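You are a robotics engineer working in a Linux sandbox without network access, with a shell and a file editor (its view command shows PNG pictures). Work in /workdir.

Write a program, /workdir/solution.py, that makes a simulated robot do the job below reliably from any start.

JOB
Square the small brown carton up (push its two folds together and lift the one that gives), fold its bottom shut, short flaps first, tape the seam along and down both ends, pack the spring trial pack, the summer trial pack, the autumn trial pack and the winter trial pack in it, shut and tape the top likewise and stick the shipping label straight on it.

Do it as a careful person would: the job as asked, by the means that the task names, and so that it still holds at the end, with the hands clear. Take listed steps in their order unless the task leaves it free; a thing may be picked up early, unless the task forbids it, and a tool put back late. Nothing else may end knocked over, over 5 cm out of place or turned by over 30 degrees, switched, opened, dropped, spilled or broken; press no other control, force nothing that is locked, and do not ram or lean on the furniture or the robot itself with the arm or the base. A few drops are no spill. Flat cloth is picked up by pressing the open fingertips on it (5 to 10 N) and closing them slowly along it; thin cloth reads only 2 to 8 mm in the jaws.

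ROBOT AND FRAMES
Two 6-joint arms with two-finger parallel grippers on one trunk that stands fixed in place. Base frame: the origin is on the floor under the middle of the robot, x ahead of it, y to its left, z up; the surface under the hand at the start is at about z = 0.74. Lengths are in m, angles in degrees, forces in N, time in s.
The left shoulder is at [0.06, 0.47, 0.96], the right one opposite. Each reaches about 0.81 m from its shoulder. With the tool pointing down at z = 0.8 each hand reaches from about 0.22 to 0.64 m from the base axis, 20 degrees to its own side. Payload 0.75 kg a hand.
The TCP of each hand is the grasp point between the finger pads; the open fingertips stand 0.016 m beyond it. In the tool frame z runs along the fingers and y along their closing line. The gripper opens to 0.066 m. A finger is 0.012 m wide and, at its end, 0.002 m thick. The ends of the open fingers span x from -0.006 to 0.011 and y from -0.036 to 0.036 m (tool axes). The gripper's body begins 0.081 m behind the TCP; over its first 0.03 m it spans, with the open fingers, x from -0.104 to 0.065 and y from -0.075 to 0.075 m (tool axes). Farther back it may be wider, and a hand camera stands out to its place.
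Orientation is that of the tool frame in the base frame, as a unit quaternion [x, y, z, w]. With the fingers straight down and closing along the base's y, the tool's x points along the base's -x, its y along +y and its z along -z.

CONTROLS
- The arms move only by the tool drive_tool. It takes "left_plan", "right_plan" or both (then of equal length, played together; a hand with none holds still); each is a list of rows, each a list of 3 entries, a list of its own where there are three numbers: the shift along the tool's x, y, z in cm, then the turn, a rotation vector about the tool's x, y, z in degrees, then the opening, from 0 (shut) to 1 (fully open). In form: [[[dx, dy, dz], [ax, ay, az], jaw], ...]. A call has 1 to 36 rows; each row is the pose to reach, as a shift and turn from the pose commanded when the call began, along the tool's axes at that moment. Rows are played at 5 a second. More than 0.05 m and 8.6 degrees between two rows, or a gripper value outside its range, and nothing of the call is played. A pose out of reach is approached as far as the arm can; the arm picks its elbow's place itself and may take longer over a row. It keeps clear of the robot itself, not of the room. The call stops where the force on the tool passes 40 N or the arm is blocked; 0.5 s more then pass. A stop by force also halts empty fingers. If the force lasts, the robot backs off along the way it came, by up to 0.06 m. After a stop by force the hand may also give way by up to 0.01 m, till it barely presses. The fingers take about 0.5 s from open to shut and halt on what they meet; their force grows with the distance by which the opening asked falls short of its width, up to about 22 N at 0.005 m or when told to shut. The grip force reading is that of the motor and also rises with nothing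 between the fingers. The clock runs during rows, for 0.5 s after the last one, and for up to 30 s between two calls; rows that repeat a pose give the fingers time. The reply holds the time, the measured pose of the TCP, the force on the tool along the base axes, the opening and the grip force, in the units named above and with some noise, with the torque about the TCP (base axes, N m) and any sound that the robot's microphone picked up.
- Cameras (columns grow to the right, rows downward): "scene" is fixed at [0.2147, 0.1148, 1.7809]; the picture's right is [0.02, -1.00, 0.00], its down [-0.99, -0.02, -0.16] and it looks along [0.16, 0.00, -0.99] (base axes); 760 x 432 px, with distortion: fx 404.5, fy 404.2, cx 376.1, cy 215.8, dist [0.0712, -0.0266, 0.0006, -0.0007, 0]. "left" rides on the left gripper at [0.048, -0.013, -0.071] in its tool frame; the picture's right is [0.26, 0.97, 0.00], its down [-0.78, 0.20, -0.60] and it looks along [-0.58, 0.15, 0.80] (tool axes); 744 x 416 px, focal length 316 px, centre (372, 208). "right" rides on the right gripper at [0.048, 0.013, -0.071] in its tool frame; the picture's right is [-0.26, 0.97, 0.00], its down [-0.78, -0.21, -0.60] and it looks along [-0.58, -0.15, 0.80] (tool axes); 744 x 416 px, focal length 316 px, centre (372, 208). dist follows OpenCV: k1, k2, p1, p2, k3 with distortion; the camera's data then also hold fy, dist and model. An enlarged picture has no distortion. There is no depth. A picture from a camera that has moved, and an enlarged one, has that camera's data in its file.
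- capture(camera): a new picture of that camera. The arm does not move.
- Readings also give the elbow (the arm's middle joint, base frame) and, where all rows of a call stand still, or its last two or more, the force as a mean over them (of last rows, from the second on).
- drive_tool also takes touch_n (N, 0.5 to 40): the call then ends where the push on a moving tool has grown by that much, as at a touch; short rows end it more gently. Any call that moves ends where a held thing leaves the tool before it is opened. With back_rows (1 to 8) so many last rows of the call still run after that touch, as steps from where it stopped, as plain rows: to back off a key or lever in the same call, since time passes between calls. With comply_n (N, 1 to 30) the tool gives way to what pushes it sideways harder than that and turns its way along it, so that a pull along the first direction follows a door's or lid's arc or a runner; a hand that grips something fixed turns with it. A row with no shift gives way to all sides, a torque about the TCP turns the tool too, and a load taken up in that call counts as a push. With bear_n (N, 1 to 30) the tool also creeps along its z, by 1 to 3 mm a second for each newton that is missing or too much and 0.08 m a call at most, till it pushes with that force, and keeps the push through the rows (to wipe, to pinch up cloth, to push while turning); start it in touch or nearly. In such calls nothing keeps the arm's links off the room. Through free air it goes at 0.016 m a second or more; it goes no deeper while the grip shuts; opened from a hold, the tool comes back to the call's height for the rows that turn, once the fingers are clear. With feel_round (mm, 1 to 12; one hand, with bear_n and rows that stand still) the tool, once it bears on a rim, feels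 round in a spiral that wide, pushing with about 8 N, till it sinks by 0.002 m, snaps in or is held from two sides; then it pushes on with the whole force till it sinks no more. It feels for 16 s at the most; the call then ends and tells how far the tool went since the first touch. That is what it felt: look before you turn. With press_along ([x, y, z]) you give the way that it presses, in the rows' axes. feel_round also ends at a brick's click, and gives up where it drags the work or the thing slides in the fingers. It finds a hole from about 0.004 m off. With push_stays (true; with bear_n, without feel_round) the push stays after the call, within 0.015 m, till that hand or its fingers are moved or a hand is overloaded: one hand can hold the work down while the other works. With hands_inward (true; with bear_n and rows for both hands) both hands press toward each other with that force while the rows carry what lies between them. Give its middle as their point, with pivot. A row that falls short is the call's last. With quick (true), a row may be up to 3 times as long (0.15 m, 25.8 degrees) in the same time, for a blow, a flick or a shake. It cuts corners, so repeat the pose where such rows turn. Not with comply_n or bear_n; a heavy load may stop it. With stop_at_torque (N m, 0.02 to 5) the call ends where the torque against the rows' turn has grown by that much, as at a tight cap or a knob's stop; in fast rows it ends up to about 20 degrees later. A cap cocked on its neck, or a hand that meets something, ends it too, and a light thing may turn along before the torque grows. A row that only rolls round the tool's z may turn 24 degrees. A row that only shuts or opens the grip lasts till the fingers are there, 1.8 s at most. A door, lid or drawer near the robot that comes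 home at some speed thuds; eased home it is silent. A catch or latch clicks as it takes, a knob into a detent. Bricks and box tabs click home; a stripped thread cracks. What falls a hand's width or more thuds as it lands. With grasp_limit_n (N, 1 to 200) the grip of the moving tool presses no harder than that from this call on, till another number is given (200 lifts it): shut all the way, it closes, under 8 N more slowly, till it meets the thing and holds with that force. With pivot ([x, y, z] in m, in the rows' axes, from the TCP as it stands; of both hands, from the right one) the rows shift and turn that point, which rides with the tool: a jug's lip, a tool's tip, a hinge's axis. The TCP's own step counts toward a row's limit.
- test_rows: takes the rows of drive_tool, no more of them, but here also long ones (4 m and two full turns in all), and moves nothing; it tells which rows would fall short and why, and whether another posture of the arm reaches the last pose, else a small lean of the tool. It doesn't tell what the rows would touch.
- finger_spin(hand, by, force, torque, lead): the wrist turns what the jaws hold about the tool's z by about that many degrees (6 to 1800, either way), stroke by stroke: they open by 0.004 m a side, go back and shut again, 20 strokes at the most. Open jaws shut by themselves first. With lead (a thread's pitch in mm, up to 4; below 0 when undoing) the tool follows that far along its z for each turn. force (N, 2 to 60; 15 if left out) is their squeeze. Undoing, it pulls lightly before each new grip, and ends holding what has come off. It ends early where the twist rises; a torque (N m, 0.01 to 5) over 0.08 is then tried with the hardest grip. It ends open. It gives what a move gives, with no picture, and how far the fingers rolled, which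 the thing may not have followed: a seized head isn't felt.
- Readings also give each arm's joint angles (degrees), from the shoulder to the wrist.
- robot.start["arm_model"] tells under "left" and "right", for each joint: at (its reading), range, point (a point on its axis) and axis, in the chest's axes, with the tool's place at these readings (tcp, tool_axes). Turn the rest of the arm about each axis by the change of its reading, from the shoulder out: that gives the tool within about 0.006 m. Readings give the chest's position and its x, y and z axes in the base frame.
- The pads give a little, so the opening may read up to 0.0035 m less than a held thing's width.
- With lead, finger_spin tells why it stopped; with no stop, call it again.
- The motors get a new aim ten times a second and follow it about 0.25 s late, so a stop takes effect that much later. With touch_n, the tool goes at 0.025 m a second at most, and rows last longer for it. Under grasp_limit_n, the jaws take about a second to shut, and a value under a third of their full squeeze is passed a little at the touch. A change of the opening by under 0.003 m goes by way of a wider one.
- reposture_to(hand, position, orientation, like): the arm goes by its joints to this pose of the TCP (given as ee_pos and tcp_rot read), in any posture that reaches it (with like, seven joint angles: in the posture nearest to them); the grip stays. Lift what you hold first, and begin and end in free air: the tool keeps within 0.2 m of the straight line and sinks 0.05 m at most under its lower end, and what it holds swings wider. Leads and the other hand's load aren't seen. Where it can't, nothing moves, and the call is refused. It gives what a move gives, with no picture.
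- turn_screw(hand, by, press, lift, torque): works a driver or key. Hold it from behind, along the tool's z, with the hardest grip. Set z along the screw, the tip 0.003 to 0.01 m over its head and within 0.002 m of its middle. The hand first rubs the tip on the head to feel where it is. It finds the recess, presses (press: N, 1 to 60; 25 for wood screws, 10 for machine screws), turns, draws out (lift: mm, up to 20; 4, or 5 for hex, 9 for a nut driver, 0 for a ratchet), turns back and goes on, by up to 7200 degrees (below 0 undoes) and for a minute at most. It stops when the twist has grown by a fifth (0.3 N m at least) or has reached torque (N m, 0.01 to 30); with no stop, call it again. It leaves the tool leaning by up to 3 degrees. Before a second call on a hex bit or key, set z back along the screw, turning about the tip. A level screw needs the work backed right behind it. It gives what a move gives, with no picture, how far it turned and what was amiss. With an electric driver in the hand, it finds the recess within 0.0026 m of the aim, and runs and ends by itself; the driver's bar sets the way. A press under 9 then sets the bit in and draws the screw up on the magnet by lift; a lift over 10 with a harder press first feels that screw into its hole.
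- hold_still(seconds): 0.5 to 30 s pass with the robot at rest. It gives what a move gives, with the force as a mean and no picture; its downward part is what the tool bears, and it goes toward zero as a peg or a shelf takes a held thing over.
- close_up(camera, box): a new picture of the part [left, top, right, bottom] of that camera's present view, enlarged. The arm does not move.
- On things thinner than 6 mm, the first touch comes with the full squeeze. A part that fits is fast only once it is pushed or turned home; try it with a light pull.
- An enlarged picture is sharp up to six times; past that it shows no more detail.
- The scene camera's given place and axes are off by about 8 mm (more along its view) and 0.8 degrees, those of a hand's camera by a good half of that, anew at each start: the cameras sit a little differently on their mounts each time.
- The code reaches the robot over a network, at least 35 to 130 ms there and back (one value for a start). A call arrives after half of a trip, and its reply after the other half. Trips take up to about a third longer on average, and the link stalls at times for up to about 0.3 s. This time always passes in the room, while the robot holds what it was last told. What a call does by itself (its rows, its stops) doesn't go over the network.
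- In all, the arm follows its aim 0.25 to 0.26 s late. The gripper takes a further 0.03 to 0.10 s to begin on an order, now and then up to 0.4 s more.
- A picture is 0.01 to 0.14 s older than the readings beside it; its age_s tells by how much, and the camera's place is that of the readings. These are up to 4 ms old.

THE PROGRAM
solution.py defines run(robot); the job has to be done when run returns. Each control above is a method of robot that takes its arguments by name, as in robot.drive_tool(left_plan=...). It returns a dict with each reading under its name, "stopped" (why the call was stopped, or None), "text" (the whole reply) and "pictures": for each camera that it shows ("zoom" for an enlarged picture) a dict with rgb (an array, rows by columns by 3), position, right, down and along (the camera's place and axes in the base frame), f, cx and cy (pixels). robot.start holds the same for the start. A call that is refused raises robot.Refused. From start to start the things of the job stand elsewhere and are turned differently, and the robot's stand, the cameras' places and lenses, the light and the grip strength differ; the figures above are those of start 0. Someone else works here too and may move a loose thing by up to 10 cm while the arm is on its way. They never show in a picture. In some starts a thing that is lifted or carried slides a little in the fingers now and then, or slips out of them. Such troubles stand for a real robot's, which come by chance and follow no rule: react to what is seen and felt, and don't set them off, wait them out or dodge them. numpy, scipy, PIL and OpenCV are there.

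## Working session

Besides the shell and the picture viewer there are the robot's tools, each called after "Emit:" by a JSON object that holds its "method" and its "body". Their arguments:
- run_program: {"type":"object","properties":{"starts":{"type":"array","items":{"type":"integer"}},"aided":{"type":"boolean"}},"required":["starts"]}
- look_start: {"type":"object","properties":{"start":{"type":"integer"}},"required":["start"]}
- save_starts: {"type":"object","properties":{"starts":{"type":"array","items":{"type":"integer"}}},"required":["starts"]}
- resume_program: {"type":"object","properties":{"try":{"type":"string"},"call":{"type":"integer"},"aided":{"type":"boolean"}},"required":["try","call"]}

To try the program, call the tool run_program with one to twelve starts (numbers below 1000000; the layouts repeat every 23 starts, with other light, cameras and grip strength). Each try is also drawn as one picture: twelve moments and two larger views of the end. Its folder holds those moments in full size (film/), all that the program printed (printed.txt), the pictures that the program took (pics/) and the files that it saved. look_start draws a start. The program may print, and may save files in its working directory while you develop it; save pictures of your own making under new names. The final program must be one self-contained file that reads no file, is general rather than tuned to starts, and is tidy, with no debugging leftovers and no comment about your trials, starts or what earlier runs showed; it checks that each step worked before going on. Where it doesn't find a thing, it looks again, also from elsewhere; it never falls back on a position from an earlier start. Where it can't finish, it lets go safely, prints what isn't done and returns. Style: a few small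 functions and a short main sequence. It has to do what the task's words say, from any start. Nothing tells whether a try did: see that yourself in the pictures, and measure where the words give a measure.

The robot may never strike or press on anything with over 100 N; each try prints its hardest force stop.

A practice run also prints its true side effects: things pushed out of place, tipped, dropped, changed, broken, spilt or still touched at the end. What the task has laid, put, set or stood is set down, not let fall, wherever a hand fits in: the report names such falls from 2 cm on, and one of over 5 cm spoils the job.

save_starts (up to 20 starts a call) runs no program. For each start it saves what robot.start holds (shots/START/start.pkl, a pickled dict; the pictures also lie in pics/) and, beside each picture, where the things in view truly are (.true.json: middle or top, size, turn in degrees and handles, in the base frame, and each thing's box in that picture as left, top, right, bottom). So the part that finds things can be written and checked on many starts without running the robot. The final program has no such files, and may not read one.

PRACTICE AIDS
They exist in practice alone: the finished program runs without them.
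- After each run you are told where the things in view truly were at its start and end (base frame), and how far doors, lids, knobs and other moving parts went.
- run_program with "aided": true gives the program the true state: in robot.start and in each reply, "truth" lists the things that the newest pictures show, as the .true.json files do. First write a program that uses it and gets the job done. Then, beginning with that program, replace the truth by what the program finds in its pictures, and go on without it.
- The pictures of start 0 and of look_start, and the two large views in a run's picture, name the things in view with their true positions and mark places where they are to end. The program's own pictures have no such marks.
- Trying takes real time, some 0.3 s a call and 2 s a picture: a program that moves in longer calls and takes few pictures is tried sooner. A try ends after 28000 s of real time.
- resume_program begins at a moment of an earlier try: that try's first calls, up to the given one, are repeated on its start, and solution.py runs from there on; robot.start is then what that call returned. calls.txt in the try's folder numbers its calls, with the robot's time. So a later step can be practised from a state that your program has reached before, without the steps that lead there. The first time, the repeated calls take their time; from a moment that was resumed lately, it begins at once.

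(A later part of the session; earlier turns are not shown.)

```bash
cd /workdir && cat src/aided.py src/dev.py b.sh bx.sh d.sh; cat tmp/opn.py; ls runs | tail -20
```

```text
class TrueEye:
    """aided stand-in for the eye: takes the same pictures, answers from the truth"""
    def __init__(s,g):
        s.g=g; s.n=0; s.last=None; os.makedirs('data',exist_ok=True)
    @property
    def edge(s):
        if not hasattr(s.g,'edge'):
            pic=s.g.look('scene'); xs=np.arange(0.12,0.42,0.002); ys=np.arange(0.05,0.45,0.004)
            uv=project(pic,np.stack([*np.meshgrid(xs,ys,indexing='ij'),np.full((len(xs),len(ys)),0.74)],-1)).astype(np.float32)
            b=np.median(cv2.remap(np.ascontiguousarray(pic['rgb']),uv[...,0],uv[...,1],cv2.INTER_LINEAR).astype(float).sum(2),1); s.g.edge=xs[np.argmax(b[3:]-b[:-3])+1]; log('edge',s.g.edge)
        return s.g.edge
    def keep(s,tag,pic,**k):
        g=s.g; p=dict(pic); p['rgb']=cv2.imencode('.png',pic['rgb'])[1]
        pickle.dump(dict(tag=tag,pic=p,now=g.robot.now,truth=dict(g.robot.truth),last={a:b for a,b in g.last.items() if a not in('pictures','truth')},aim=g.aim,**k),open('data/%04d_%s.pkl'%(g.robot.n,tag),'wb'))
    def zoom(s,tag,P,half=135,**k): s.keep(tag,peek(s.g,P,half)['pictures']['zoom'],**k)
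    def scene(s,tag):
        if s.last!=s.g.robot.n: s.keep(tag,s.g.look('scene')); s.last=s.g.robot.n
    def pack(s,name):
        if not isinstance(s.last,tuple) or s.last[1]!=s.g.robot.n: s.scene('scene')
        t=s.g.robot.truth[name+' trial pack']
        if t['tilt']>20: log('TILTED',t)
        return TP(s.g,name+' trial pack'),PACK
    def pack_by_hand(s,name,P,size):
        s.keep('handpack',s.g.look('left'),name=name,guess=P)
        if name+' trial pack' not in s.g.robot.now: s.scene('scene')
        Q=TP(s.g,name+' trial pack'); return Q
    def packed(s,name):
        if 'packing' not in s.g.task: return False
        B=s.box(UPRIGHT,OPEN)[0]; p=apply(inv(B),s.g.robot.truth[name+' trial pack']['centre'])
        if abs(p[0])<0.11 and abs(p[1])<0.07:
            if name in s.g.task: log(name,'in at',p.round(3),s.g.robot.truth[name+' trial pack']['tilt'])
            return True
    def flat(s,C=None): return s.tube(C)[0]
    def tube(s,C=None):
        if C is None: s.scene('scene')
        s.zoom('tube',apply(CF(s.g),[0.05,0,0.04]),165); C=CF(s.g); a=wall(s.g); log('  tube',C[:2,3].round(3),round(heading(C[:3,0])),round(a)); return C,a
    def flaps(s):
        t=s.g.robot.now; up=BF(s.g)[2,3]>0.88; w='bottom' if up else 'top'
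        names=dict(left='left',right='right',near='front' if up else 'back',far='back' if up else 'front')
        return {k:s.g.robot.truth.get('C %s %s flap'%(n,w),{}).get('now',0) for k,n in names.items()}
    def box(s,B,state):
        if s.last==('box',s.g.robot.n): return BF(s.g),s.flaps()
        c=s.g.robot.truth.get('C') or s.g.robot.truth['C inside']
        s.zoom('box',(BF(s.g)[:3,3] if c.get('tilt',0)>45 else B[:3,3]),state=state,guess=B); s.last=('box',s.g.robot.n)
        B2=BF(s.g); f=s.flaps(); c=s.g.robot.now.get('C',{}); log('  box #%d'%s.g.robot.n,state,B2[:3,3].round(3),round(heading(B2[:3,0])),{k[0]:round(v) for k,v in f.items()},'wall',round(wall(s.g)),'tilt',c.get('tilt'))
        if abs(B2[2,3]-B[2,3])>0.01 or abs(c.get('tilt',90)-90)>8 or wall(s.g)<65: raise Failed('the carton does not stand as it should')
        return B2,f
    def gun(s):
        s.scene('scene'); s.zoom('gun',GF(s.g)[:3,3],90); log('  gun',gunlog(s.g)); return GF(s.g)
    def gun_by_hand(s,G):
        s.keep('handgun',s.g.look('right'),guess=G); return GF(s.g)
    def roll(s,B):
        s.zoom('roll',apply(B,[0.1,0,0]),110,B=B); s.keep('leftroll',s.g.look('left'),B=B); return apply(inv(B)@gun_true(s.g),ROLLER)[1]
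    def taped(s,B):
        B,f=s.box(B,SHUT)
        return min(f['near'],f['far'])>85
    def label(s,L=None):
        if 'label' not in s.g.task and hasattr(s,'L'): return s.L
        s.scene('scene'); t=s.g.robot.truth['shipping label']; s.zoom('label',t['centre'],80); s.last=s.g.robot.n
        t=s.g.robot.truth['shipping label']; s.L=place(t['centre'][0],t['centre'][1],t['yaw']+90,t['centre'][2]); return s.L
    def note(s,tag,gun=None):
        g=s.g; t=g.robot.truth
        s.zoom('note',apply(CF(g),[0.03,0,0.06]) if not isinstance(tag,str) else BF(g)[:3,3],135,note=tag); F=[g.force(h).round(0).astype(int) for h in SIDES]
        if not isinstance(tag,str): log('   ',tag,round(wall(g)),CF(g)[:2,3].round(3),round(heading(CF(g)[:3,0])),*F); return
        B=BF(g); x=''
        if gun: x=' '.join(map(str,[*[np.round(v,3) if not isinstance(v,str) else v for v in roller(g,B)[1:]],'read',gun.now().round(3),'off',gun.off.round(3)]))
        elif tag in('pinched','hover','laid','held','alone','rubbed','end') or tag=='out' and 'label' in g.task:
            l=t['shipping label']; x='label %s %s %s'%(apply(inv(B),l['centre']).round(3),round(wrap(l['yaw']+90-heading(B[:3,0]))),l['tilt'])
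        log('   ',tag,'#%d'%g.robot.n,B[:2,3].round(3),round(heading(B[:3,0])),[round(v) for v in s.flaps().values()],*F,x)
def job(robot,run=None,ck=None,stop=None,Eye=TrueEye,tries=2):
    g,x=begin(robot,run,ck); eye=Eye(g); todo=steps(); first=x.get('k',0)
    for t in todo:
        if t[1] is pack and 'piles' in x: t[3].update(x['piles'])
    if not run: park(g)
    for k,(what,step,*a) in list(enumerate(todo))[first:stop]:
        g.task=what; checkpoint(g,'s%d'%k,k=k,piles=todo[10][3]); log('==',k,what)
        try: persist(g,eye,step,*a,tries=tries)
        except Failed as e: log('GAVE UP',what,e); return
    checkpoint(g,'s%d'%(k+1),k=k+1,piles=todo[10][3]); log('FINISHED',g.last['clock'])
def print(*a,**k):
    import builtins; builtins.print(*a,**k)
    if not k and LOG is not sys.stdout: log('PRINT',*a)


# ================= development only
import pickle, time, os, sys, json
np.set_printoptions(precision=4, suppress=True, linewidth=200)
LOG=open('log.txt','a') if os.path.basename(os.path.dirname(os.getcwd()))=='runs' else sys.stdout
def log(*a):
    print(*a,file=LOG); LOG.flush()
class Spy:
    def __init__(s,robot):
        s.g=None; s.r=robot; s.start=robot.start; s.Refused=robot.Refused; s.n=0; s.truth={}; s.note(robot.start); s.hist=[]
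    def note(s,r):
        if 'truth' in r:
            s.now={t['name'].replace('small brown carton','C').strip():t for t in r['truth']}
            s.truth.update(s.now)
    def __getattr__(s,name):
        f=getattr(s.r,name)
        def call(**kw):
            if s.g is not None and s.n: snap(s.g,str(s.n))
            r=f(**kw); s.n+=1; s.note(r)
            s.hist.append((s.n,name,kw,{k:v for k,v in r.items() if k!='pictures'}))
            lines=[l for l in r['text'].split('\n') if not l.strip().startswith(('clock','left_','right_','chest','left j','right j','stops so far')) and l.strip() and 'times; it has' not in l]
            if (r.get('stopped') and 'as much as was asked' not in r['stopped']) or (not r.get('stopped') and lines and name not in('capture','close_up')): log('  #%d %s:'%(s.n,name),str(r.get('stopped') or '')[:90],'|',' / '.join(l[:200] for l in lines if l not in str(r.get('stopped')) and str(r.get('stopped')) not in l))
            return r
        return call
Rig.warn=lambda s,side,worst,B,q: log('  LIMIT',side,round(worst,1),B[:3,3],q.round(0))
def show(g,h,tag=''):
    P=g.pose(h); A=g.aim[h]
    log(tag,h[0],'#%d t%.0f'%(g.robot.n,g.last['clock']),'p',P[:3,3],'e',((P-A)[:3,3]*1000).round(0),rotvec(P@inv(A)).round(1),'F',g.force(h),'M',g.last[h+'_moment'],'w',g.width(h),'q',g.angles(h).round(0))
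def st(g,tag='',cap=False):
    if cap: g.look('scene')
    t=g.robot.now
    s=' '.join(''.join(w[0] for w in k.split()[1:])+'=%.0f'%v['now'] for k,v in sorted(t.items()) if 'now' in v and abs(v['now'])>=2 and k not in('C back wall','C right wall'))
    c=t.get('C')
    log(tag,'#%d'%g.robot.n,s,'|',(c['centre'],c['yaw'],c['tilt']) if c else None,'| F',g.force('left'),g.force('right'))
def project(pic,P):
    d=np.array(P,float)-pic['position']
    x=d@pic['right']/(d@pic['along']); y=d@pic['down']/(d@pic['along'])
    if 'dist' in pic:
        k1,k2,p1,p2,k3=pic['dist']; r2=x*x+y*y; s=1+k1*r2+k2*r2*r2+k3*r2**3
        x,y=x*s+2*p1*x*y+p2*(r2+2*x*x),y*s+p1*(r2+2*y*y)+2*p2*x*y
    return np.stack([pic['cx']+pic['f']*x,pic['cy']+pic.get('fy',pic['f'])*y],-1)
def peek(g,P,half=130,cam='scene'):
    pic=g.scene0 if cam=='scene' else g.look(cam)
    u,v=project(pic,P); H,W=pic['rgb'].shape[:2]
    hw=half*(pic['f']/450 if cam=='scene' else 1); hh=hw*H/W
    u=np.clip(u,hw,W-hw); v=np.clip(v,hh,H-hh)
    return g.robot.close_up(camera=cam,box=[int(u-hw),int(v-hh),int(u+hw),int(v+hh)])
def snap(g,name,**extra):
    os.makedirs('ck',exist_ok=True)
    d={k:v for k,v in g.__dict__.items() if k not in('robot','scene0')}
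    d['last']={k:v for k,v in d['last'].items() if k!='pictures'}
    pickle.dump((d,extra,g.robot.n,g.robot.truth,{k:(v if k!='rgb' else np.zeros(v.shape[:2]+(0,))) for k,v in g.scene0.items()}),open('ck/%s.pkl'%name,'wb'))
def checkpoint(g,name,**extra):
    snap(g,name,**extra); log('CK',name,'call',g.robot.n,'t',g.last['clock'])
def begin(robot,run=None,name=None):
    spy=Spy(robot)
    if run is None:
        g=Rig(spy); g.scene0=robot.start.get('pictures',{}).get('scene') or g.look('scene'); spy.g=g; return g,{}
    import glob
    d,extra,n,truth,scene0=pickle.load(open(glob.glob('/workdir/runs/%s*/ck/%s.pkl'%(run if isinstance(run,str) else '%03d_'%run,name))[0],'rb')); g=Rig.__new__(Rig); g.__dict__.update(d); g.robot=spy; spy.n=n; spy.truth={**truth,**spy.truth}
    g.scene0=scene0; spy.g=g; log('resumed at',n,'clock',g.last['clock'],robot.start.get('clock'))
    return g,extra
def CF(g):
    t=g.robot.truth
    if 'C' in g.robot.now or 'C inside' not in g.robot.now:
        c=t['C']; return shift(c['centre'][0],c['centre'][1],0.74)@turn(Z,c['yaw'])
    c=t['C inside']; return shift(c['top'][0],c['top'][1],0.74)@turn(Z,c['yaw'])@shift(0,0.045,0)
def touch(g,h,d=(0,0,-0.05),n=6):
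    return not g.go(h,shift(d)@g.aim[h],step=0.004,touch_n=n)
def watch(side,P,frm,d=0.25):
    """pose from which the hand's camera looks at P from the direction frm"""
    s=mirror(side); al=unit([-0.58,-0.15*s,0.80]); dn=unit([-0.78,-0.21*s,-0.60])
    cam=tool([0.048,0.013*s,-0.071],al,y=dn); frm=unit(frm)
    return tool(np.array(P)+d*frm,-frm,y=Z)@inv(cam)
def wall(g):
    t=g.robot.now
    for k in('C left wall','C right wall'):
        if k in t: return t[k]['now']
    if 'C back wall' in t: return 180-t['C back wall']['now']
    t=g.robot.truth
    return t['C left wall']['now']

def variant(options):
    import fcntl
    with open('/workdir/tmp/counter','a+') as f:
        fcntl.flock(f,fcntl.LOCK_EX); f.seek(0); n=len(f.read()); f.write('x')
    v=options[n%len(options)]; log('VARIANT',v,time.strftime('%H:%M:%S')); return v
ROLLER=np.array([0.106,-0.060,0])
def gun_at(p,travel,phi):
    travel=unit(travel); down=-Z
    G=np.eye(4); G[:3,0]=cosd(phi)*down+sind(phi)*travel; G[:3,1]=sind(phi)*down-cosd(phi)*travel; G[:3,2]=np.cross(travel,down)
    G[:3,3]=np.array(p)-G[:3,:3]@ROLLER; return G
NAMES=('spring','summer','autumn','winter')
def TP(g,name):
    t=g.robot.truth[name]; return place(t['centre'][0],t['centre'][1],t['yaw'])
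def clear_packs(g):
    for n in NAMES:
        g.look('scene') if n=='spring' else None
        P=TP(g,n+' trial pack'); o=outline(P,PACK,2)
        if o[:,1].min()<0.18 and o[:,0].min()<0.55:
            grip=take_pack(g,P); show(g,'left',n)
            if grip is None: log('MISSED',n); g.go('left',1.0); g.go('left',lifted(g.aim['left'],0.1)); continue
            S=free_spot([(TP(g,m+' trial pack'),PACK) for m in NAMES if m!=n]+[(TP(g,'label feeder'),[0.12,0.20])],grip)
            set_pack(g,S@grip); g.look('scene'); g.robot.truth[n+' trial pack']={'centre':S[:3,3],'yaw':heading(S[:3,0])}; log(n,'to',S[:2,3],heading(S[:3,0]),g.robot.now.get(n+' trial pack',{}).get('centre'))
def dump(g,*keys):
    for k,v in sorted(g.robot.now.items()):
        if k.startswith(keys or 'C'): log('   ',k,{a:b for a,b in v.items() if a not in('name','box','moves','shut_open','handles','size')})
def stroke(g,side,ways,q=None):
    A=g.aim[side]; q=g.angles(side); w=99
    for B in ways:
        m,q=follow(side,between(A,B,0.02,5),q); w=min(w,m); A=B
    return w,q
def BF(g):
    t=g.robot.now
    if 'C' in t:
        c=t['C']; up=c['centre'][2]>0.83
        return place(c['centre'][0],c['centre'][1],c['yaw'],0.917 if up else 0.845)@shift(0,0.0768 if up else -0.0768,0)
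    t=t.get('C inside') or g.robot.truth['C inside']
    return place(t['top'][0],t['top'][1],t['yaw'],0.917 if t['top'][2]>0.88 else 0.845)
class Dry:
    """kinematic stand-in for the robot"""
    Refused=Exception; n=0
    def __init__(s,aim=None,q=None):
        s.aim=aim or {h:finger(PARK[h],0,10) for h in SIDES}; s.q=q or {h:joints(h,s.aim[h],np.array([0,0,90,0,60,0.])) for h in SIDES}
        s.w={h:0.066 for h in SIDES}; s.t=0; s.verbose=False; s.start=s.reply()
    def reply(s):
        r={'clock':s.t,'text':'','stopped':None,'pictures':{'scene':{'rgb':np.zeros((432,760,3)),'position':np.array([.2,0,1.8]),'right':-Y,'down':-X,'along':-Z,'f':400,'cx':380,'cy':216}}}
        for h in SIDES:
            r.update({h+'_ee_pos':s.aim[h][:3,3].tolist(),h+'_tcp_rot':Rotation.from_matrix(s.aim[h][:3,:3]).as_quat().tolist(),h+'_joint angles':np.insert(s.q[h],2,0).tolist(),h+'_gripper_width':s.w[h],h+'_ft_force':[0,0,0],h+'_moment':[0,0,0]})
        return r
    def drive_tool(s,**kw):
        out=''
        for h in SIDES:
            rows=kw.get(h+'_plan')
            if not rows: continue
            n=len(rows)
            A=s.aim[h]; worst=99; fast=0; low=99
            for d,a,j in rows:
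                T=A@twist([*(np.array(d)/100),*a]); q=joints(h,T,s.q[h]); worst=min(worst,margin(q))
                if q is not None: fast=max(fast,np.abs(q-s.q[h]).max()); s.q[h]=q; low=min(low,q[2])
            s.aim[h]=T; s.w[h]=j*JAW
            out+=' %s m%.0f f%.0f e%.0f %s'%(h[0],worst,fast,low,s.q[h].round(0).astype(int))
        s.t+=n/5+0.5; print('  dry t%.0f'%s.t,out); return s.reply()
    def reposture_to(s,hand,position,orientation,like):
        T=shift(position); T[:3,:3]=Rotation.from_quat(orientation).as_matrix(); s.aim[hand]=T; s.q[hand]=joints(hand,T,np.delete(like,2)); print('  repose',hand,s.q[hand].round(0)); return s.reply()
    def capture(s,**k): return s.reply()
    close_up=hold_still=capture
def dry(): return Rig(Dry())
def GF(g):
    t=g.robot.truth['red tape gun']; return place(t['centre'][0],t['centre'][1],t['yaw'],0.769)@shift(0.036,0.008,0)
def hold(beta): return tool([-0.078,-0.024,0],[sind(beta),0,-cosd(beta)],x=X)
def gunlog(g):
    t=g.robot.now.get('red tape gun'); return t and (t['centre'],t['yaw'],t['tilt'],t['handles'])
def gun_true(g):
    t=g.robot.truth['red tape gun']; c=np.array(t['centre']); d=np.array(t['handles'][0])-c
    y=(g.pose('right')@inv(hold(45)))[:3,1]
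    A=tool(c,d,y=y); R=tool([-0.036,-0.008,0],[-0.0943,-0.0167,0],y=Y)
    return A@inv(R)
def roller(g,B):
    G=inv(B)@gun_true(g); return 'roller',apply(G,ROLLER),'phi %.0f side %.0f'%(heading([-G[2,0],-G[0,0]]),np.degrees(np.arcsin(G[2,2])))
#!/bin/bash
# build solution.py for an experiment: b.sh 'job(robot,...)'
cd /workdir; rm -f tmp/counter; cat src/core.py src/things.py src/rig.py $(ls src/eye.py 2>/dev/null) src/job.py src/dev.py src/aided.py > solution.py; printf "def run(robot):\n    $1\n" >> solution.py; python3 -m py_compile solution.py && date
#!/bin/bash
# build with an extra experiment file: bx.sh file 'call'
cd /workdir; rm -f tmp/counter; cat src/core.py src/things.py src/rig.py $(ls src/eye.py 2>/dev/null) src/job.py src/dev.py src/aided.py $1 > solution.py; printf "def run(robot):\n    $2\n" >> solution.py; python3 -m py_compile solution.py && date
#!/bin/bash
cd /workdir; cat src/core.py src/things.py src/rig.py $(ls src/eye.py 2>/dev/null) src/job.py src/dev.py > tmp/dry.py; echo "$1" >> tmp/dry.py; python3 tmp/dry.py
def opn(robot):
    g,x=begin(robot); eye=TrueEye(g); g.task='x'; park(g)
    for what,step,*a in steps()[:4]:
        persist(g,eye,step,*a,tries=2)
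    C=drag_flat(g,eye); checkpoint(g,'dragged')
    def L(push,z,lean=30,jaw=1.0): return C@finger([push-0.11,-0.7*max(push,0),z],0,lean,-90)@shift(0,-jaw*JAW/2,0),jaw
    def R(push,z,lean,a=0):
        fold=np.array([0.11+0.15*cosd(a),0,0.15*sind(a)])
        return C@finger(fold-push*unit(fold+0.11*X)+[0,-0.3*max(push,0),z],180,lean,90),0.0
    def tipz(s): return apply(g.pose(s),[0,JAW/2*(s=='left'),TIP])[2]
    for lean in (8,24,-3):
        g.fly(L(-0.022,0.1)[0],R(-0.022,0.1,lean)[0],jaw=0.0); C=eye.flat(C)
        g.move(L(-0.022,0.02),R(-0.022,0.02,lean))
        z0={};a0={}
        for s in SIDES:
            feel(g,s,-0.045*Z); z0[s]=tipz(s)
        log('lean',lean,'table',{s:round(z0[s]-TABLE,4) for s in SIDES},g.force('left'),g.force('right'))
        for hl,hr,pr in ((0,4,34),(3.5,4,34),(3.5,8.5,34),(0,8.5,34),(3.5,8.5,18),(5.5,8.5,34)):
            want={'left':z0['left']+hl/1000,'right':z0['right']+hr/1000}; zl,zr=want['left']-TABLE,want['right']-TABLE
            g.move([L(-0.015,zl+0.012),L(-0.008,zl)],[R(-0.015,zr+0.012,lean),R(-0.008,zr,lean)],step=0.008)
            for _ in range(4):
                el,er=want['left']-tipz('left'),want['right']-tipz('right')
                if max(abs(el),abs(er))<0.0008: break
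                zl+=el; zr+=er; g.move(L(-0.008,zl),R(-0.008,zr,lean))
            g.move(L(0.007,zl),R(0.009,zr,lean),step=0.006); h1=[round(1000*(tipz(s)-z0[s]),1) for s in SIDES]
            g.move(L(0.022*pr/34,zl),R(pr/1000,zr,lean),step=0.008); h2=[round(1000*(tipz(s)-z0[s]),1) for s in SIDES]; F=[round(g.force(s)[1]) for s in SIDES]
            g.move(L(0.022*pr/34,zl),R(pr/1000,zr,lean,12),step=0.008); h3=[round(1000*(tipz(s)-z0[s]),1) for s in SIDES]
            eye.zoom('t',apply(C,[0.07,0,0.02]),165)
            log('  want',hl,hr,pr,'aim %.0f %.0f'%(1000*(zl+TABLE-want['left']),1000*(zr+TABLE-want['right'])),'h',h1,h2,h3,'F',F,[round(g.force(s)[1]) for s in SIDES],'WALL',wall(g),'tilt',g.robot.now.get('C',{}).get('tilt'))
            g.move([L(0.01,zl),L(-0.018,zl+0.003)],[R(0.01,zr,lean,2),R(-0.018,zr,lean)],step=0.01)
            eye.zoom('t',apply(C,[0.07,0,0.02]),165); C=CF(g)
            if wall(g)>2.05: log('   rest',wall(g))
        g.move(L(-0.022,0.1),R(-0.022,0.1,lean))
076_start11
076_start18
076_start20
077_start10
077_start11
077_start14
077_start20
078_start10
078_start11
078_start14
078_start20
079_start10
079_start11
079_start14
079_start20
079_start8
080_start10
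080_start11
080_start14
080_start20
```

```bash
cd /workdir && for s in 11 10 14; do echo "######## $s"; sed -n '/== 4/,$p' runs/080_start$s/log.txt | cut -c1-220; done
```

```text
######## 11
== 4 squaring the carton up
  tube [ 0.387 -0.12 ] -88 2
  tube [ 0.387 -0.12 ] -88 2
  tube [ 0.387 -0.12 ] -88 2
  tube [ 0.396 -0.065] -87 2
  tube [ 0.396 -0.065] -87 2
{'left': np.float64(0.0027602807192318446), 'right': np.float64(0.00039467544432914003)}
  #58 drive_tool: stopped in row 10 (left hand): the force on the tool passed its limit at 42 N (the reading | 
PRINT square up: stopped in row 10 (left hand): the force on the tool passed its limit at 42 N (the readings are from after the stop); the commanded pose is now the measured one
  tube [ 0.397 -0.055] -87 2
  tube [ 0.397 -0.055] -87 2
  tube [ 0.397 -0.055] -87 2
{'left': np.float64(0.0031645389752118502), 'right': np.float64(0.0006413226200614464)}
h 0.0036740201814848827
    0 2 [ 0.401 -0.051] -88 [-9 21 15] [ -5 -16  10]
span 0.0013583019988845924
    28 2 [ 0.405 -0.055] -89 [-7 22 12] [  0 -17  -1]
h 0.00314788711349967
    0 2 [ 0.411 -0.05 ] -89 [-8 20 10] [ -2 -17  10]
span 0.001544644905309367
    28 2 [ 0.414 -0.054] -90 [-7 22 10] [  1 -17  -1]
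h -0.00047331720878462935
    0 2 [ 0.414 -0.049] -89 [-5 19 12] [ -5 -17   7]
span 0.001551610198322395
    28 2 [ 0.417 -0.052] -90 [-7 22 15] [  1 -16  -1]
PRINT square up: the fold has not given
GAVE UP squaring the carton up the fold has not given
######## 10
== 4 squaring the carton up
  tube [ 0.309 -0.091] -56 2
  tube [ 0.309 -0.091] -56 2
  tube [ 0.309 -0.091] -56 2
  tube [ 0.384 -0.056] -85 2
  tube [ 0.384 -0.056] -85 2
PRINT square up: the table is not under the fingers
  tube [ 0.384 -0.056] -85 2
  tube [ 0.384 -0.056] -85 2
  tube [ 0.384 -0.056] -85 2
{'left': np.float64(0.006339986879842607), 'right': np.float64(0.0026023481118884195)}
h 0.0016040205976898259
    0 2 [ 0.38  -0.017] -86 [-2  2  3] [-2 -2  3]
PRINT square up: a finger has slipped over its fold
GAVE UP squaring the carton up a finger has slipped over its fold
######## 14
== 4 squaring the carton up
  tube [ 0.462 -0.097] -69 2
  tube [ 0.462 -0.097] -69 2
  tube [ 0.462 -0.097] -69 2
  tube [ 0.448 -0.057] -84 2
  tube [ 0.448 -0.057] -84 2
{'left': np.float64(-0.0015823071363090246), 'right': np.float64(-0.00020315441587237526)}
h 0.0005122168920037584
    0 2 [ 0.452 -0.053] -85 [-4 16  9] [  4 -13   0]
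span 0.00021783485034554406
    28 2 [ 0.454 -0.056] -86 [-4 16  8] [  2 -14  -2]
h 0.0023993166541167454
    0 2 [ 0.46  -0.054] -86 [-10  19  12] [  3 -14   8]
span 0.0043472762686641575
    28 20 [ 0.464 -0.059] -88 [-8 18 12] [  2 -13   0]
    36 30 [ 0.467 -0.061] -87 [-7 20 11] [  4 -10   3]
    46 40 [ 0.47  -0.064] -88 [-8 18 11] [  4 -10   6]
    56 46 [ 0.47  -0.064] -88 [-6 15  7] [  0 -10   5]
    66 57 [ 0.47  -0.064] -88 [-3 14  7] [ -5 -12  12]
    76 70 [ 0.47  -0.064] -88 [-1 11  5] [-3 -9 15]
  tube [ 0.462 -0.071] -86 23
  tube [ 0.462 -0.071] -86 23
    70 53 [ 0.466 -0.07 ] -86 [-4  6  2] [ 0 -4 -1]
    82 59 [ 0.471 -0.066] -84 [-3  7  3] [-3 -9  3]
0.25700868134307103
    88 62 [ 0.473 -0.066] -84 [-4  8  3] [ -3 -12   6]
0.24942123731612467
    94 64 [ 0.475 -0.065] -82 [-5  9  5] [ -4 -14   8]
0.24447513273447935
    100 65 [ 0.48  -0.062] -81 [-5 11  6] [ -4 -20  11]
0.24284753264355122
PRINT square up: the walls do not come upright
  tube [ 0.47  -0.031] -81 17
  tube [ 0.47  -0.031] -81 17
  tube [ 0.47  -0.031] -81 17
    70 50 [ 0.474 -0.032] -81 [-3  4  2] [ 1 -4 -2]
    82 56 [ 0.478 -0.028] -80 [-3  6  1] [-3 -8  2]
0.2552776764404841
    88 59 [ 0.48  -0.027] -78 [-4  6  4] [ -4 -10   5]
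0.24698576561658722
    94 61 [ 0.483 -0.026] -77 [-4  7  4] [ -3 -14   8]
0.24256553955488772
    100 61 [ 0.486 -0.024] -76 [-5  8  6] [ -4 -17  10]
0.24131037797056382
PRINT square up: the walls do not come upright
GAVE UP squaring the carton up the walls do not come upright
```

```bash
cd /workdir && sed -n '/== 4/,$p' runs/080_start20/log.txt | cut -c1-230
```

```text
== 4 squaring the carton up
  tube [ 0.4   -0.045] -90 2
  tube [ 0.4   -0.045] -90 2
  tube [ 0.4   -0.045] -90 2
{'left': np.float64(-0.0009008925269606838), 'right': np.float64(0.0016902485611851592)}
h 0.0020126157391208155
    0 2 [ 0.407 -0.041] -91 [-7 20 14] [ -4 -19   4]
span 0.00799529449947689
    28 22 [ 0.411 -0.044] -92 [-6 20  8] [ -1 -15  -1]
    36 31 [ 0.414 -0.046] -92 [-7 24 12] [  2 -14   6]
    46 41 [ 0.417 -0.048] -92 [-9 25 13] [  2 -15  10]
    56 48 [ 0.417 -0.049] -92 [-5 22  9] [ -4 -16  11]
    66 61 [ 0.417 -0.049] -92 [-3 17  6] [ -8 -16  20]
    76 74 [ 0.417 -0.049] -92 [ 0 14  4] [ -4 -10  18]
  tube [ 0.405 -0.06 ] -90 24
  tube [ 0.405 -0.06 ] -90 24
    70 68 [ 0.41  -0.061] -89 [-3  6  3] [ 0 -5  0]
    82 82 [ 0.41  -0.061] -89 [-2  6  2] [-3 -4  0]
0.2365292124209542
    90 90 [ 0.413 -0.061] -88 [-3  5  2] [-2 -6 19]
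    91 90 [ 0.413 -0.061] -88 [ 4 -2 -1] [-2 -3 20]
    140 135 [ 0.419 -0.05 ] -87 [ 3 -2 -2] [-5 -7 15]
  tube [ 0.416 -0.053] -87 80
CK s5 call 76 t 109.0
== 5 standing it on end
  tube [ 0.416 -0.053] -87 80
  tube [ 0.416 -0.053] -87 80
CK s6 call 88 t 131.4
== 6 folding the bottom
  box #89 open [ 0.337 -0.023  0.917] -90 {'l': -1, 'r': -1, 'n': 0, 'f': 0} wall 88 tilt 90
  box #91 open [ 0.337 -0.023  0.917] -90 {'l': -1, 'r': -1, 'n': 0, 'f': 0} wall 88 tilt 90
    short #94 [ 0.34 -0.02] -91 [88, 89, -2, -2] [0 0 6] [2 0 6] 
    tucked #97 [ 0.339 -0.022] -89 [104, 87, 41, -1] [-2  1  7] [-3  1 15] 
    out #103 [ 0.335 -0.036] -91 [86, 88, 16, 50] [ 0 -3  3] [2 1 0] 
    near #105 [ 0.338 -0.032] -92 [89, 89, 70, 82] [0 0 4] [-4 -7 17] 
  box #109 folded [ 0.336 -0.031  0.917] -93 {'l': 86, 'r': 86, 'n': 36, 'f': 39} wall 90 tilt 90
CK s7 call 109 t 176.2
== 7 taping the bottom
  box #111 folded [ 0.336 -0.031  0.917] -93 {'l': 86, 'r': 86, 'n': 36, 'f': 39} wall 90 tilt 90
  box #118 folded [ 0.377 -0.111  0.917] -41 {'l': 86, 'r': 86, 'n': 36, 'f': 37} wall 90 tilt 90
  box #120 folded [ 0.377 -0.111  0.917] -41 {'l': 86, 'r': 86, 'n': 36, 'f': 37} wall 90 tilt 90
    pressed #123 [ 0.375 -0.111] -40 [90, 90, 90, 90] [-3 11 19] [-5 -7 20] 
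  box #127 shut [ 0.372 -0.115  0.917] -40 {'l': 90, 'r': 90, 'n': 89, 'f': 90} wall 88 tilt 90
  gun None
    beside #143 [ 0.372 -0.116] -40 [90, 90, 89, 90] [-2  5 18] [-6  0 -6] [ 0.157 -0.01  -0.06 ] phi 21 side 5 read [ 0.16  -0.001 -0.058] off [0.003 0.007 0.013]
    wall #150 [ 0.372 -0.116] -40 [90, 90, 89, 90] [-3  6 19] [ 9 -2 -4] [ 0.126 -0.004 -0.072] phi 18 side 6 read [ 0.113 -0.005 -0.07 ] off [0.003 0.007 0.013]
  #151 drive_tool:  | heard: rip
    climb #154 [ 0.372 -0.116] -40 [90, 90, 89, 90] [-2  6 20] [ 2 -2 -6] [ 0.126  0.002 -0.02 ] phi 17 side 5 read [ 0.111 -0.001 -0.015] off [0.003 0.014 0.025]
    climb #156 [ 0.372 -0.116] -40 [90, 90, 89, 90] [-2  5 19] [ 2 -2 -7] [ 0.128  0.001 -0.012] phi 16 side 6 read [ 0.11   0.001 -0.008] off [0.003 0.014 0.025]
    climb #158 [ 0.372 -0.116] -40 [90, 90, 89, 90] [-2  4 20] [ 1 -2 -7] [ 0.129  0.003 -0.005] phi 16 side 5 read [0.11  0.002 0.001] off [0.003 0.014 0.025]
  #159 drive_tool:  | heard: snap, rip
    climb #160 [ 0.372 -0.116] -40 [90, 90, 89, 90] [-3  4 19] [ 2 -2 -4] [0.121 0.005 0.007] phi 18 side 6 read [0.104 0.005 0.012] off [0.003 0.014 0.025]
    climb #162 [ 0.372 -0.116] -40 [90, 90, 89, 90] [ 0  3 18] [-2  0 -7] [0.106 0.008 0.015] phi 18 side 6 read [0.088 0.007 0.02 ] off [0.003 0.014 0.025]
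    top #164 [ 0.372 -0.116] -40 [90, 90, 89, 90] [-2  2 18] [5 0 6] [0.1   0.014 0.013] phi 11 side 5 read [0.086 0.015 0.011] off [0.003 0.014 0.025]
  #165 drive_tool:  | heard: rip, rip, rip, rip
    half #167 [ 0.372 -0.116] -40 [90, 90, 89, 90] [-2  4 18] [4 3 1] [0.025 0.005 0.013] phi -9 side 5 read [0.011 0.001 0.012] off [0.002 0.004 0.025]
  #173 drive_tool:  | heard: rip
    end #174 [ 0.37  -0.109] -39 [90, 90, 89, 90] [ 1 -1 20] [-1 -4 -4] [-0.081  0.002  0.013] phi -16 side 3 read [-0.102 -0.003  0.005] off [0.002 0.004 0.025]
  #176 drive_tool:  | heard: snap
  #180 drive_tool:  | heard: rip
    far wall #181 [ 0.37  -0.109] -39 [90, 90, 89, 90] [ 1  0 19] [-8 11  0] [-0.118  0.004  0.004] phi -57 side 2 read [-0.121 -0.001 -0.015] off [0.002 0.006 0.017]
  #183 drive_tool:  | heard: rip
    down #184 [ 0.372 -0.111] -39 [90, 90, 89, 90] [ 1  0 18] [-4  4 -2] [-0.124 -0.007 -0.078] phi -50 side 2 read [-0.11  -0.007 -0.086] off [ 0.002 -0.002 -0.011]
  #186 drive_tool:  | heard: snap
  box #197 shut [ 0.372 -0.111  0.917] -39 {'l': 90, 'r': 90, 'n': 89, 'f': 90} wall 88 tilt 90
CK s8 call 197 t 330.2
== 8 turning it over
  box #199 shut [ 0.372 -0.111  0.917] -39 {'l': 90, 'r': 90, 'n': 89, 'f': 90} wall 88 tilt 90
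  box #206 shut [0.356 0.015 0.917] -83 {'l': 90, 'r': 90, 'n': 89, 'f': 90} wall 88 tilt 90
  box #208 shut [0.356 0.015 0.917] -83 {'l': 90, 'r': 90, 'n': 89, 'f': 90} wall 88 tilt 90
CK s9 call 217 t 380.3
== 9 opening the top
  box #218 open [0.329 0.046 0.845] -92 {'l': 0, 'r': 0, 'n': 1, 'f': -1} wall 88 tilt 91
  box #220 open [0.329 0.046 0.845] -92 {'l': 0, 'r': 0, 'n': 1, 'f': -1} wall 88 tilt 91
  box #225 open [0.321 0.044 0.845] -92 {'l': 0, 'r': 0, 'n': -1, 'f': -23} wall 88 tilt 89
CK s10 call 225 t 398.1
== 10 packing the spring pack
  box #242 open [0.321 0.044 0.845] -92 {'l': 0, 'r': 0, 'n': -1, 'f': -23} wall 88 tilt 89
spring in at [ 0.062  0.005 -0.077] 1
CK s11 call 242 t 429.9
== 11 packing the summer pack
  box #260 open [0.321 0.044 0.845] -92 {'l': 0, 'r': 0, 'n': -1, 'f': -23} wall 88 tilt 89
summer in at [-0.058  0.007 -0.077] 1
CK s12 call 260 t 461.3
== 12 packing the autumn pack
  box #277 open [0.321 0.044 0.845] -92 {'l': 0, 'r': 0, 'n': -1, 'f': -23} wall 88 tilt 89
autumn in at [ 0.06   0.013 -0.037] 1
CK s13 call 277 t 492.4
== 13 packing the winter pack
  box #294 open [0.321 0.044 0.845] -92 {'l': 0, 'r': 0, 'n': -1, 'f': -23} wall 88 tilt 89
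winter in at [-0.053  0.013 -0.037] 1
CK s14 call 294 t 522.5
== 14 folding the top
  box #296 open [0.321 0.044 0.845] -92 {'l': 0, 'r': 0, 'n': -1, 'f': -23} wall 88 tilt 89
    short #299 [0.321 0.048] -93 [92, 98, -1, -23] [-2  1  5] [ 0 -2  6] 
    tucked #302 [0.317 0.046] -91 [98, 90, 42, -23] [-1  0  8] [-2  0 16] 
    out #308 [0.319 0.037] -93 [88, 86, 16, 50] [-3 -4  5] [5 4 0] 
    near #310 [0.321 0.038] -94 [89, 89, 70, 79] [-3 -2  9] [-5 -9 28] 
  box #314 folded [0.321 0.04  0.845] -95 {'l': 87, 'r': 87, 'n': 35, 'f': 39} wall 89 tilt 90
CK s15 call 314 t 569.0
== 15 taping the top
  box #316 folded [0.321 0.04  0.845] -95 {'l': 87, 'r': 87, 'n': 35, 'f': 39} wall 89 tilt 90
  box #323 folded [ 0.364 -0.126  0.845] -43 {'l': 87, 'r': 87, 'n': 35, 'f': 39} wall 89 tilt 90
  box #325 folded [ 0.364 -0.126  0.845] -43 {'l': 87, 'r': 87, 'n': 35, 'f': 39} wall 89 tilt 90
  box #332 folded [ 0.369 -0.125  0.845] -43 {'l': 87, 'r': 87, 'n': 35, 'f': 39} wall 89 tilt 90
  box #334 folded [ 0.369 -0.125  0.845] -43 {'l': 87, 'r': 87, 'n': 35, 'f': 39} wall 89 tilt 90
  #336 drive_tool: stopped in row 13 (right hand): the force on the tool passed its limit at 46 N (the readin | 
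PRINT tape seam: stopped in row 13 (right hand): the force on the tool passed its limit at 46 N (the readings are from after the stop); the commanded pose is now the measured one
  box #341 folded [ 0.371 -0.124  0.845] -42 {'l': 87, 'r': 88, 'n': 48, 'f': 44} wall 89 tilt 90
  box #343 folded [ 0.371 -0.124  0.845] -42 {'l': 87, 'r': 88, 'n': 48, 'f': 44} wall 89 tilt 90
    pressed #346 [ 0.371 -0.124] -42 [90, 90, 90, 90] [-4  9 18] [-13 -17  31] 
  #347 drive_tool: stopped in row 3 (right hand): the force on the tool passed its limit at 40 N (the reading | 
PRINT tape seam: stopped in row 3 (right hand): the force on the tool passed its limit at 40 N (the readings are from after the stop); the commanded pose is now the measured one
GAVE UP taping the top stopped in row 3 (right hand): the force on the tool passed its limit at 40 N (the readings are from after the stop); the commanded pose is now the measured one
```

```bash
cd /workdir && grep -l hands_inward runs/*/calls.txt runs/*/*.py tmp/*.py 2>/dev/null | head; ls runs/080_start20 | head -20; ls -t tmp | head -50 | tr '\n' ' '; for r in runs/07[6-9]*; do echo "#### $r"; grep -E "want|lean|WALL|VARIANT" $r/log.txt | cut -c1-170 | head -24; done | head -150
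```

```text
runs/046_start11/solution.py
calls.txt
ck
data
film
film.png
log.txt
pics
printed.txt
solution.py
a.png dry.py dryjob.py which.py opn.py drypack.py cams.py dm.py top.py hist.py job_old.py k.py e1.py r1.py tape.py pack.py flaps.py flaps_old.py flip.py ck.py guns.py err.py t.py lay.py k2.py mont.py r.py util.py m18.png m12.png m6.png m0.png #### runs/076_start10
lean 8 table {'left': np.float64(0.0008), 'right': np.float64(0.0029)} [-1.1  1.7  1.5] [-0.4  0.2  1.7]
#### runs/076_start11
lean 8 table {'left': np.float64(0.0008), 'right': np.float64(0.0005)} [ 1.3 -0.7 -0.3] [-2.3 -0.6  4.4]
  want 0 4 34 aim -2 -3 h [np.float64(-0.1), np.float64(3.3)] [np.float64(-0.4), np.float64(3.1)] [np.float64(-0.4), np.float64(20.9)] F [29, -20] [28, -18] WALL 2.0 tilt
  want 3.5 4 34 aim -3 -4 h [np.float64(2.3), np.float64(3.7)] [np.float64(1.9), np.float64(3.4)] [np.float64(1.9), np.float64(19.7)] F [27, -20] [22, -19] WALL 8.1 tilt 
  want 3.5 8.5 34 aim -2 -3 h [np.float64(4.4), np.float64(8.9)] [np.float64(4.0), np.float64(8.8)] [np.float64(2.5), np.float64(23.7)] F [24, -20] [21, -18] WALL 7.7 til
  want 0 8.5 34 aim -4 -3 h [np.float64(-0.1), np.float64(7.7)] [np.float64(-0.3), np.float64(7.4)] [np.float64(-0.3), np.float64(23.0)] F [23, -18] [24, -16] WALL 2.0 ti
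  want 3.5 8.5 18 aim -3 -3 h [np.float64(2.2), np.float64(8.2)] [np.float64(2.3), np.float64(8.1)] [np.float64(2.3), np.float64(25.9)] F [16, -11] [14, -10] WALL 2.0 til
  want 5.5 8.5 34 aim -3 -4 h [np.float64(4.6), np.float64(7.9)] [np.float64(4.7), np.float64(7.7)] [np.float64(2.5), np.float64(23.1)] F [20, -19] [18, -15] WALL 7.8 til
lean 24 table {'left': np.float64(0.0007), 'right': np.float64(0.0037)} [-0.3  0.2  0.5] [-0.7  1.4  1.7]
  want 0 4 34 aim -3 -5 h [np.float64(-0.1), np.float64(4.6)] [np.float64(-0.0), np.float64(5.7)] [np.float64(-0.3), np.float64(23.9)] F [13, -3] [4, 1] WALL 2.0 tilt 2
  want 3.5 4 34 aim -3 -4 h [np.float64(-0.1), np.float64(4.0)] [np.float64(-0.5), np.float64(5.3)] [np.float64(1.3), np.float64(24.2)] F [14, -6] [5, 0] WALL 2.0 tilt 2
  want 3.5 8.5 34 aim -2 -4 h [np.float64(2.4), np.float64(8.3)] [np.float64(1.9), np.float64(8.9)] [np.float64(3.0), np.float64(28.8)] F [13, -5] [4, 0] WALL 2.0 tilt 0
  want 0 8.5 34 aim -2 -18 h [np.float64(-0.6), np.float64(5.1)] [np.float64(-0.9), np.float64(4.4)] [np.float64(-0.4), np.float64(13.5)] F [23, -7] [5, -1] WALL 2.0 tilt
  want 3.5 8.5 18 aim -2 -4 h [np.float64(4.2), np.float64(4.4)] [np.float64(1.0), np.float64(4.4)] [np.float64(1.7), np.float64(27.0)] F [10, -3] [7, 0] WALL 2.0 tilt 2
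#### runs/076_start18
#### runs/076_start20
lean 8 table {'left': np.float64(0.0003), 'right': np.float64(0.002)} [-1.9  1.7  1.5] [-1.5  0.2  3.2]
  want 0 4 34 aim -3 -0 h [np.float64(0.1), np.float64(4.4)] [np.float64(-0.0), np.float64(3.8)] [np.float64(0.0), np.float64(19.3)] F [20, -21] [21, -18] WALL 2.0 tilt 2
  want 3.5 4 34 aim -4 -0 h [np.float64(2.5), np.float64(4.1)] [np.float64(2.2), np.float64(3.7)] [np.float64(2.4), np.float64(19.7)] F [20, -22] [19, -17] WALL 8.2 tilt 
  want 3.5 8.5 34 aim -4 -0 h [np.float64(2.6), np.float64(8.8)] [np.float64(2.5), np.float64(8.3)] [np.float64(2.5), np.float64(23.4)] F [18, -21] [18, -16] WALL 7.8 til
  want 0 8.5 34 aim -3 -1 h [np.float64(-0.0), np.float64(7.7)] [np.float64(-0.2), np.float64(7.3)] [np.float64(-0.2), np.float64(22.8)] F [20, -19] [20, -16] WALL 2.0 ti
  want 3.5 8.5 18 aim -3 -1 h [np.float64(2.9), np.float64(7.7)] [np.float64(2.7), np.float64(7.4)] [np.float64(2.6), np.float64(25.5)] F [10, -12] [11, -9] WALL 2.0 tilt
  want 5.5 8.5 34 aim -4 -1 h [np.float64(5.2), np.float64(7.5)] [np.float64(4.6), np.float64(7.5)] [np.float64(2.6), np.float64(20.8)] F [17, -18] [16, -14] WALL 7.1 til
lean 24 table {'left': np.float64(0.0002), 'right': np.float64(0.0029)} [-2.   0.3  1.5] [-2.1 -0.2  4.7]
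  want 0 4 34 aim -3 -2 h [np.float64(0.0), np.float64(2.4)] [np.float64(-0.3), np.float64(1.5)] [np.float64(-0.3), np.float64(17.8)] F [17, -21] [19, -17] WALL 2.0 tilt 
  want 3.5 4 34 aim -4 -2 h [np.float64(2.3), np.float64(2.7)] [np.float64(2.4), np.float64(2.6)] [np.float64(2.5), np.float64(18.4)] F [19, -20] [19, -16] WALL 2.0 tilt 
  want 3.5 8.5 34 aim -3 -3 h [np.float64(2.2), np.float64(6.4)] [np.float64(2.3), np.float64(4.8)] [np.float64(2.3), np.float64(20.9)] F [15, -19] [16, -16] WALL 2.0 til
  want 0 8.5 34 aim -2 -2 h [np.float64(-0.1), np.float64(7.4)] [np.float64(-0.1), np.float64(6.9)] [np.float64(-0.1), np.float64(21.5)] F [15, -22] [15, -16] WALL 7.4 ti
  want 3.5 8.5 18 aim -3 -3 h [np.float64(2.3), np.float64(8.4)] [np.float64(2.3), np.float64(7.6)] [np.float64(2.3), np.float64(23.6)] F [11, -11] [11, -8] WALL 3.4 tilt
  want 5.5 8.5 34 aim -3 -2 h [np.float64(5.8), np.float64(7.9)] [np.float64(5.2), np.float64(7.3)] [np.float64(5.4), np.float64(20.4)] F [14, -20] [15, -15] WALL 2.0 til
lean -3 table {'left': np.float64(0.0208), 'right': np.float64(0.0005)} [ 0.2 -0.6 -0.2] [-3.2 -0.3  3.9]
  want 0 4 34 aim -4 -3 h [np.float64(-0.2), np.float64(4.0)] [np.float64(-0.5), np.float64(4.9)] [np.float64(-0.8), np.float64(20.1)] F [-1, -3] [-1, 0] WALL 2.0 tilt 0
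  want 3.5 4 34 aim -3 -1 h [np.float64(2.9), np.float64(6.3)] [np.float64(2.6), np.float64(6.0)] [np.float64(2.6), np.float64(18.1)] F [0, -12] [0, -6] WALL 2.0 tilt 2
  want 3.5 8.5 34 aim -22 -4 h [np.float64(6.6), np.float64(8.1)] [np.float64(6.6), np.float64(7.1)] [np.float64(6.8), np.float64(12.5)] F [-3, -27] [-2, -15] WALL 2.0 ti
#### runs/077_start10
#### runs/077_start11
#### runs/077_start14
#### runs/077_start20
#### runs/078_start10
#### runs/078_start11
#### runs/078_start14
#### runs/078_start20
#### runs/079_start10
#### runs/079_start11
#### runs/079_start14
#### runs/079_start20
#### runs/079_start8
```

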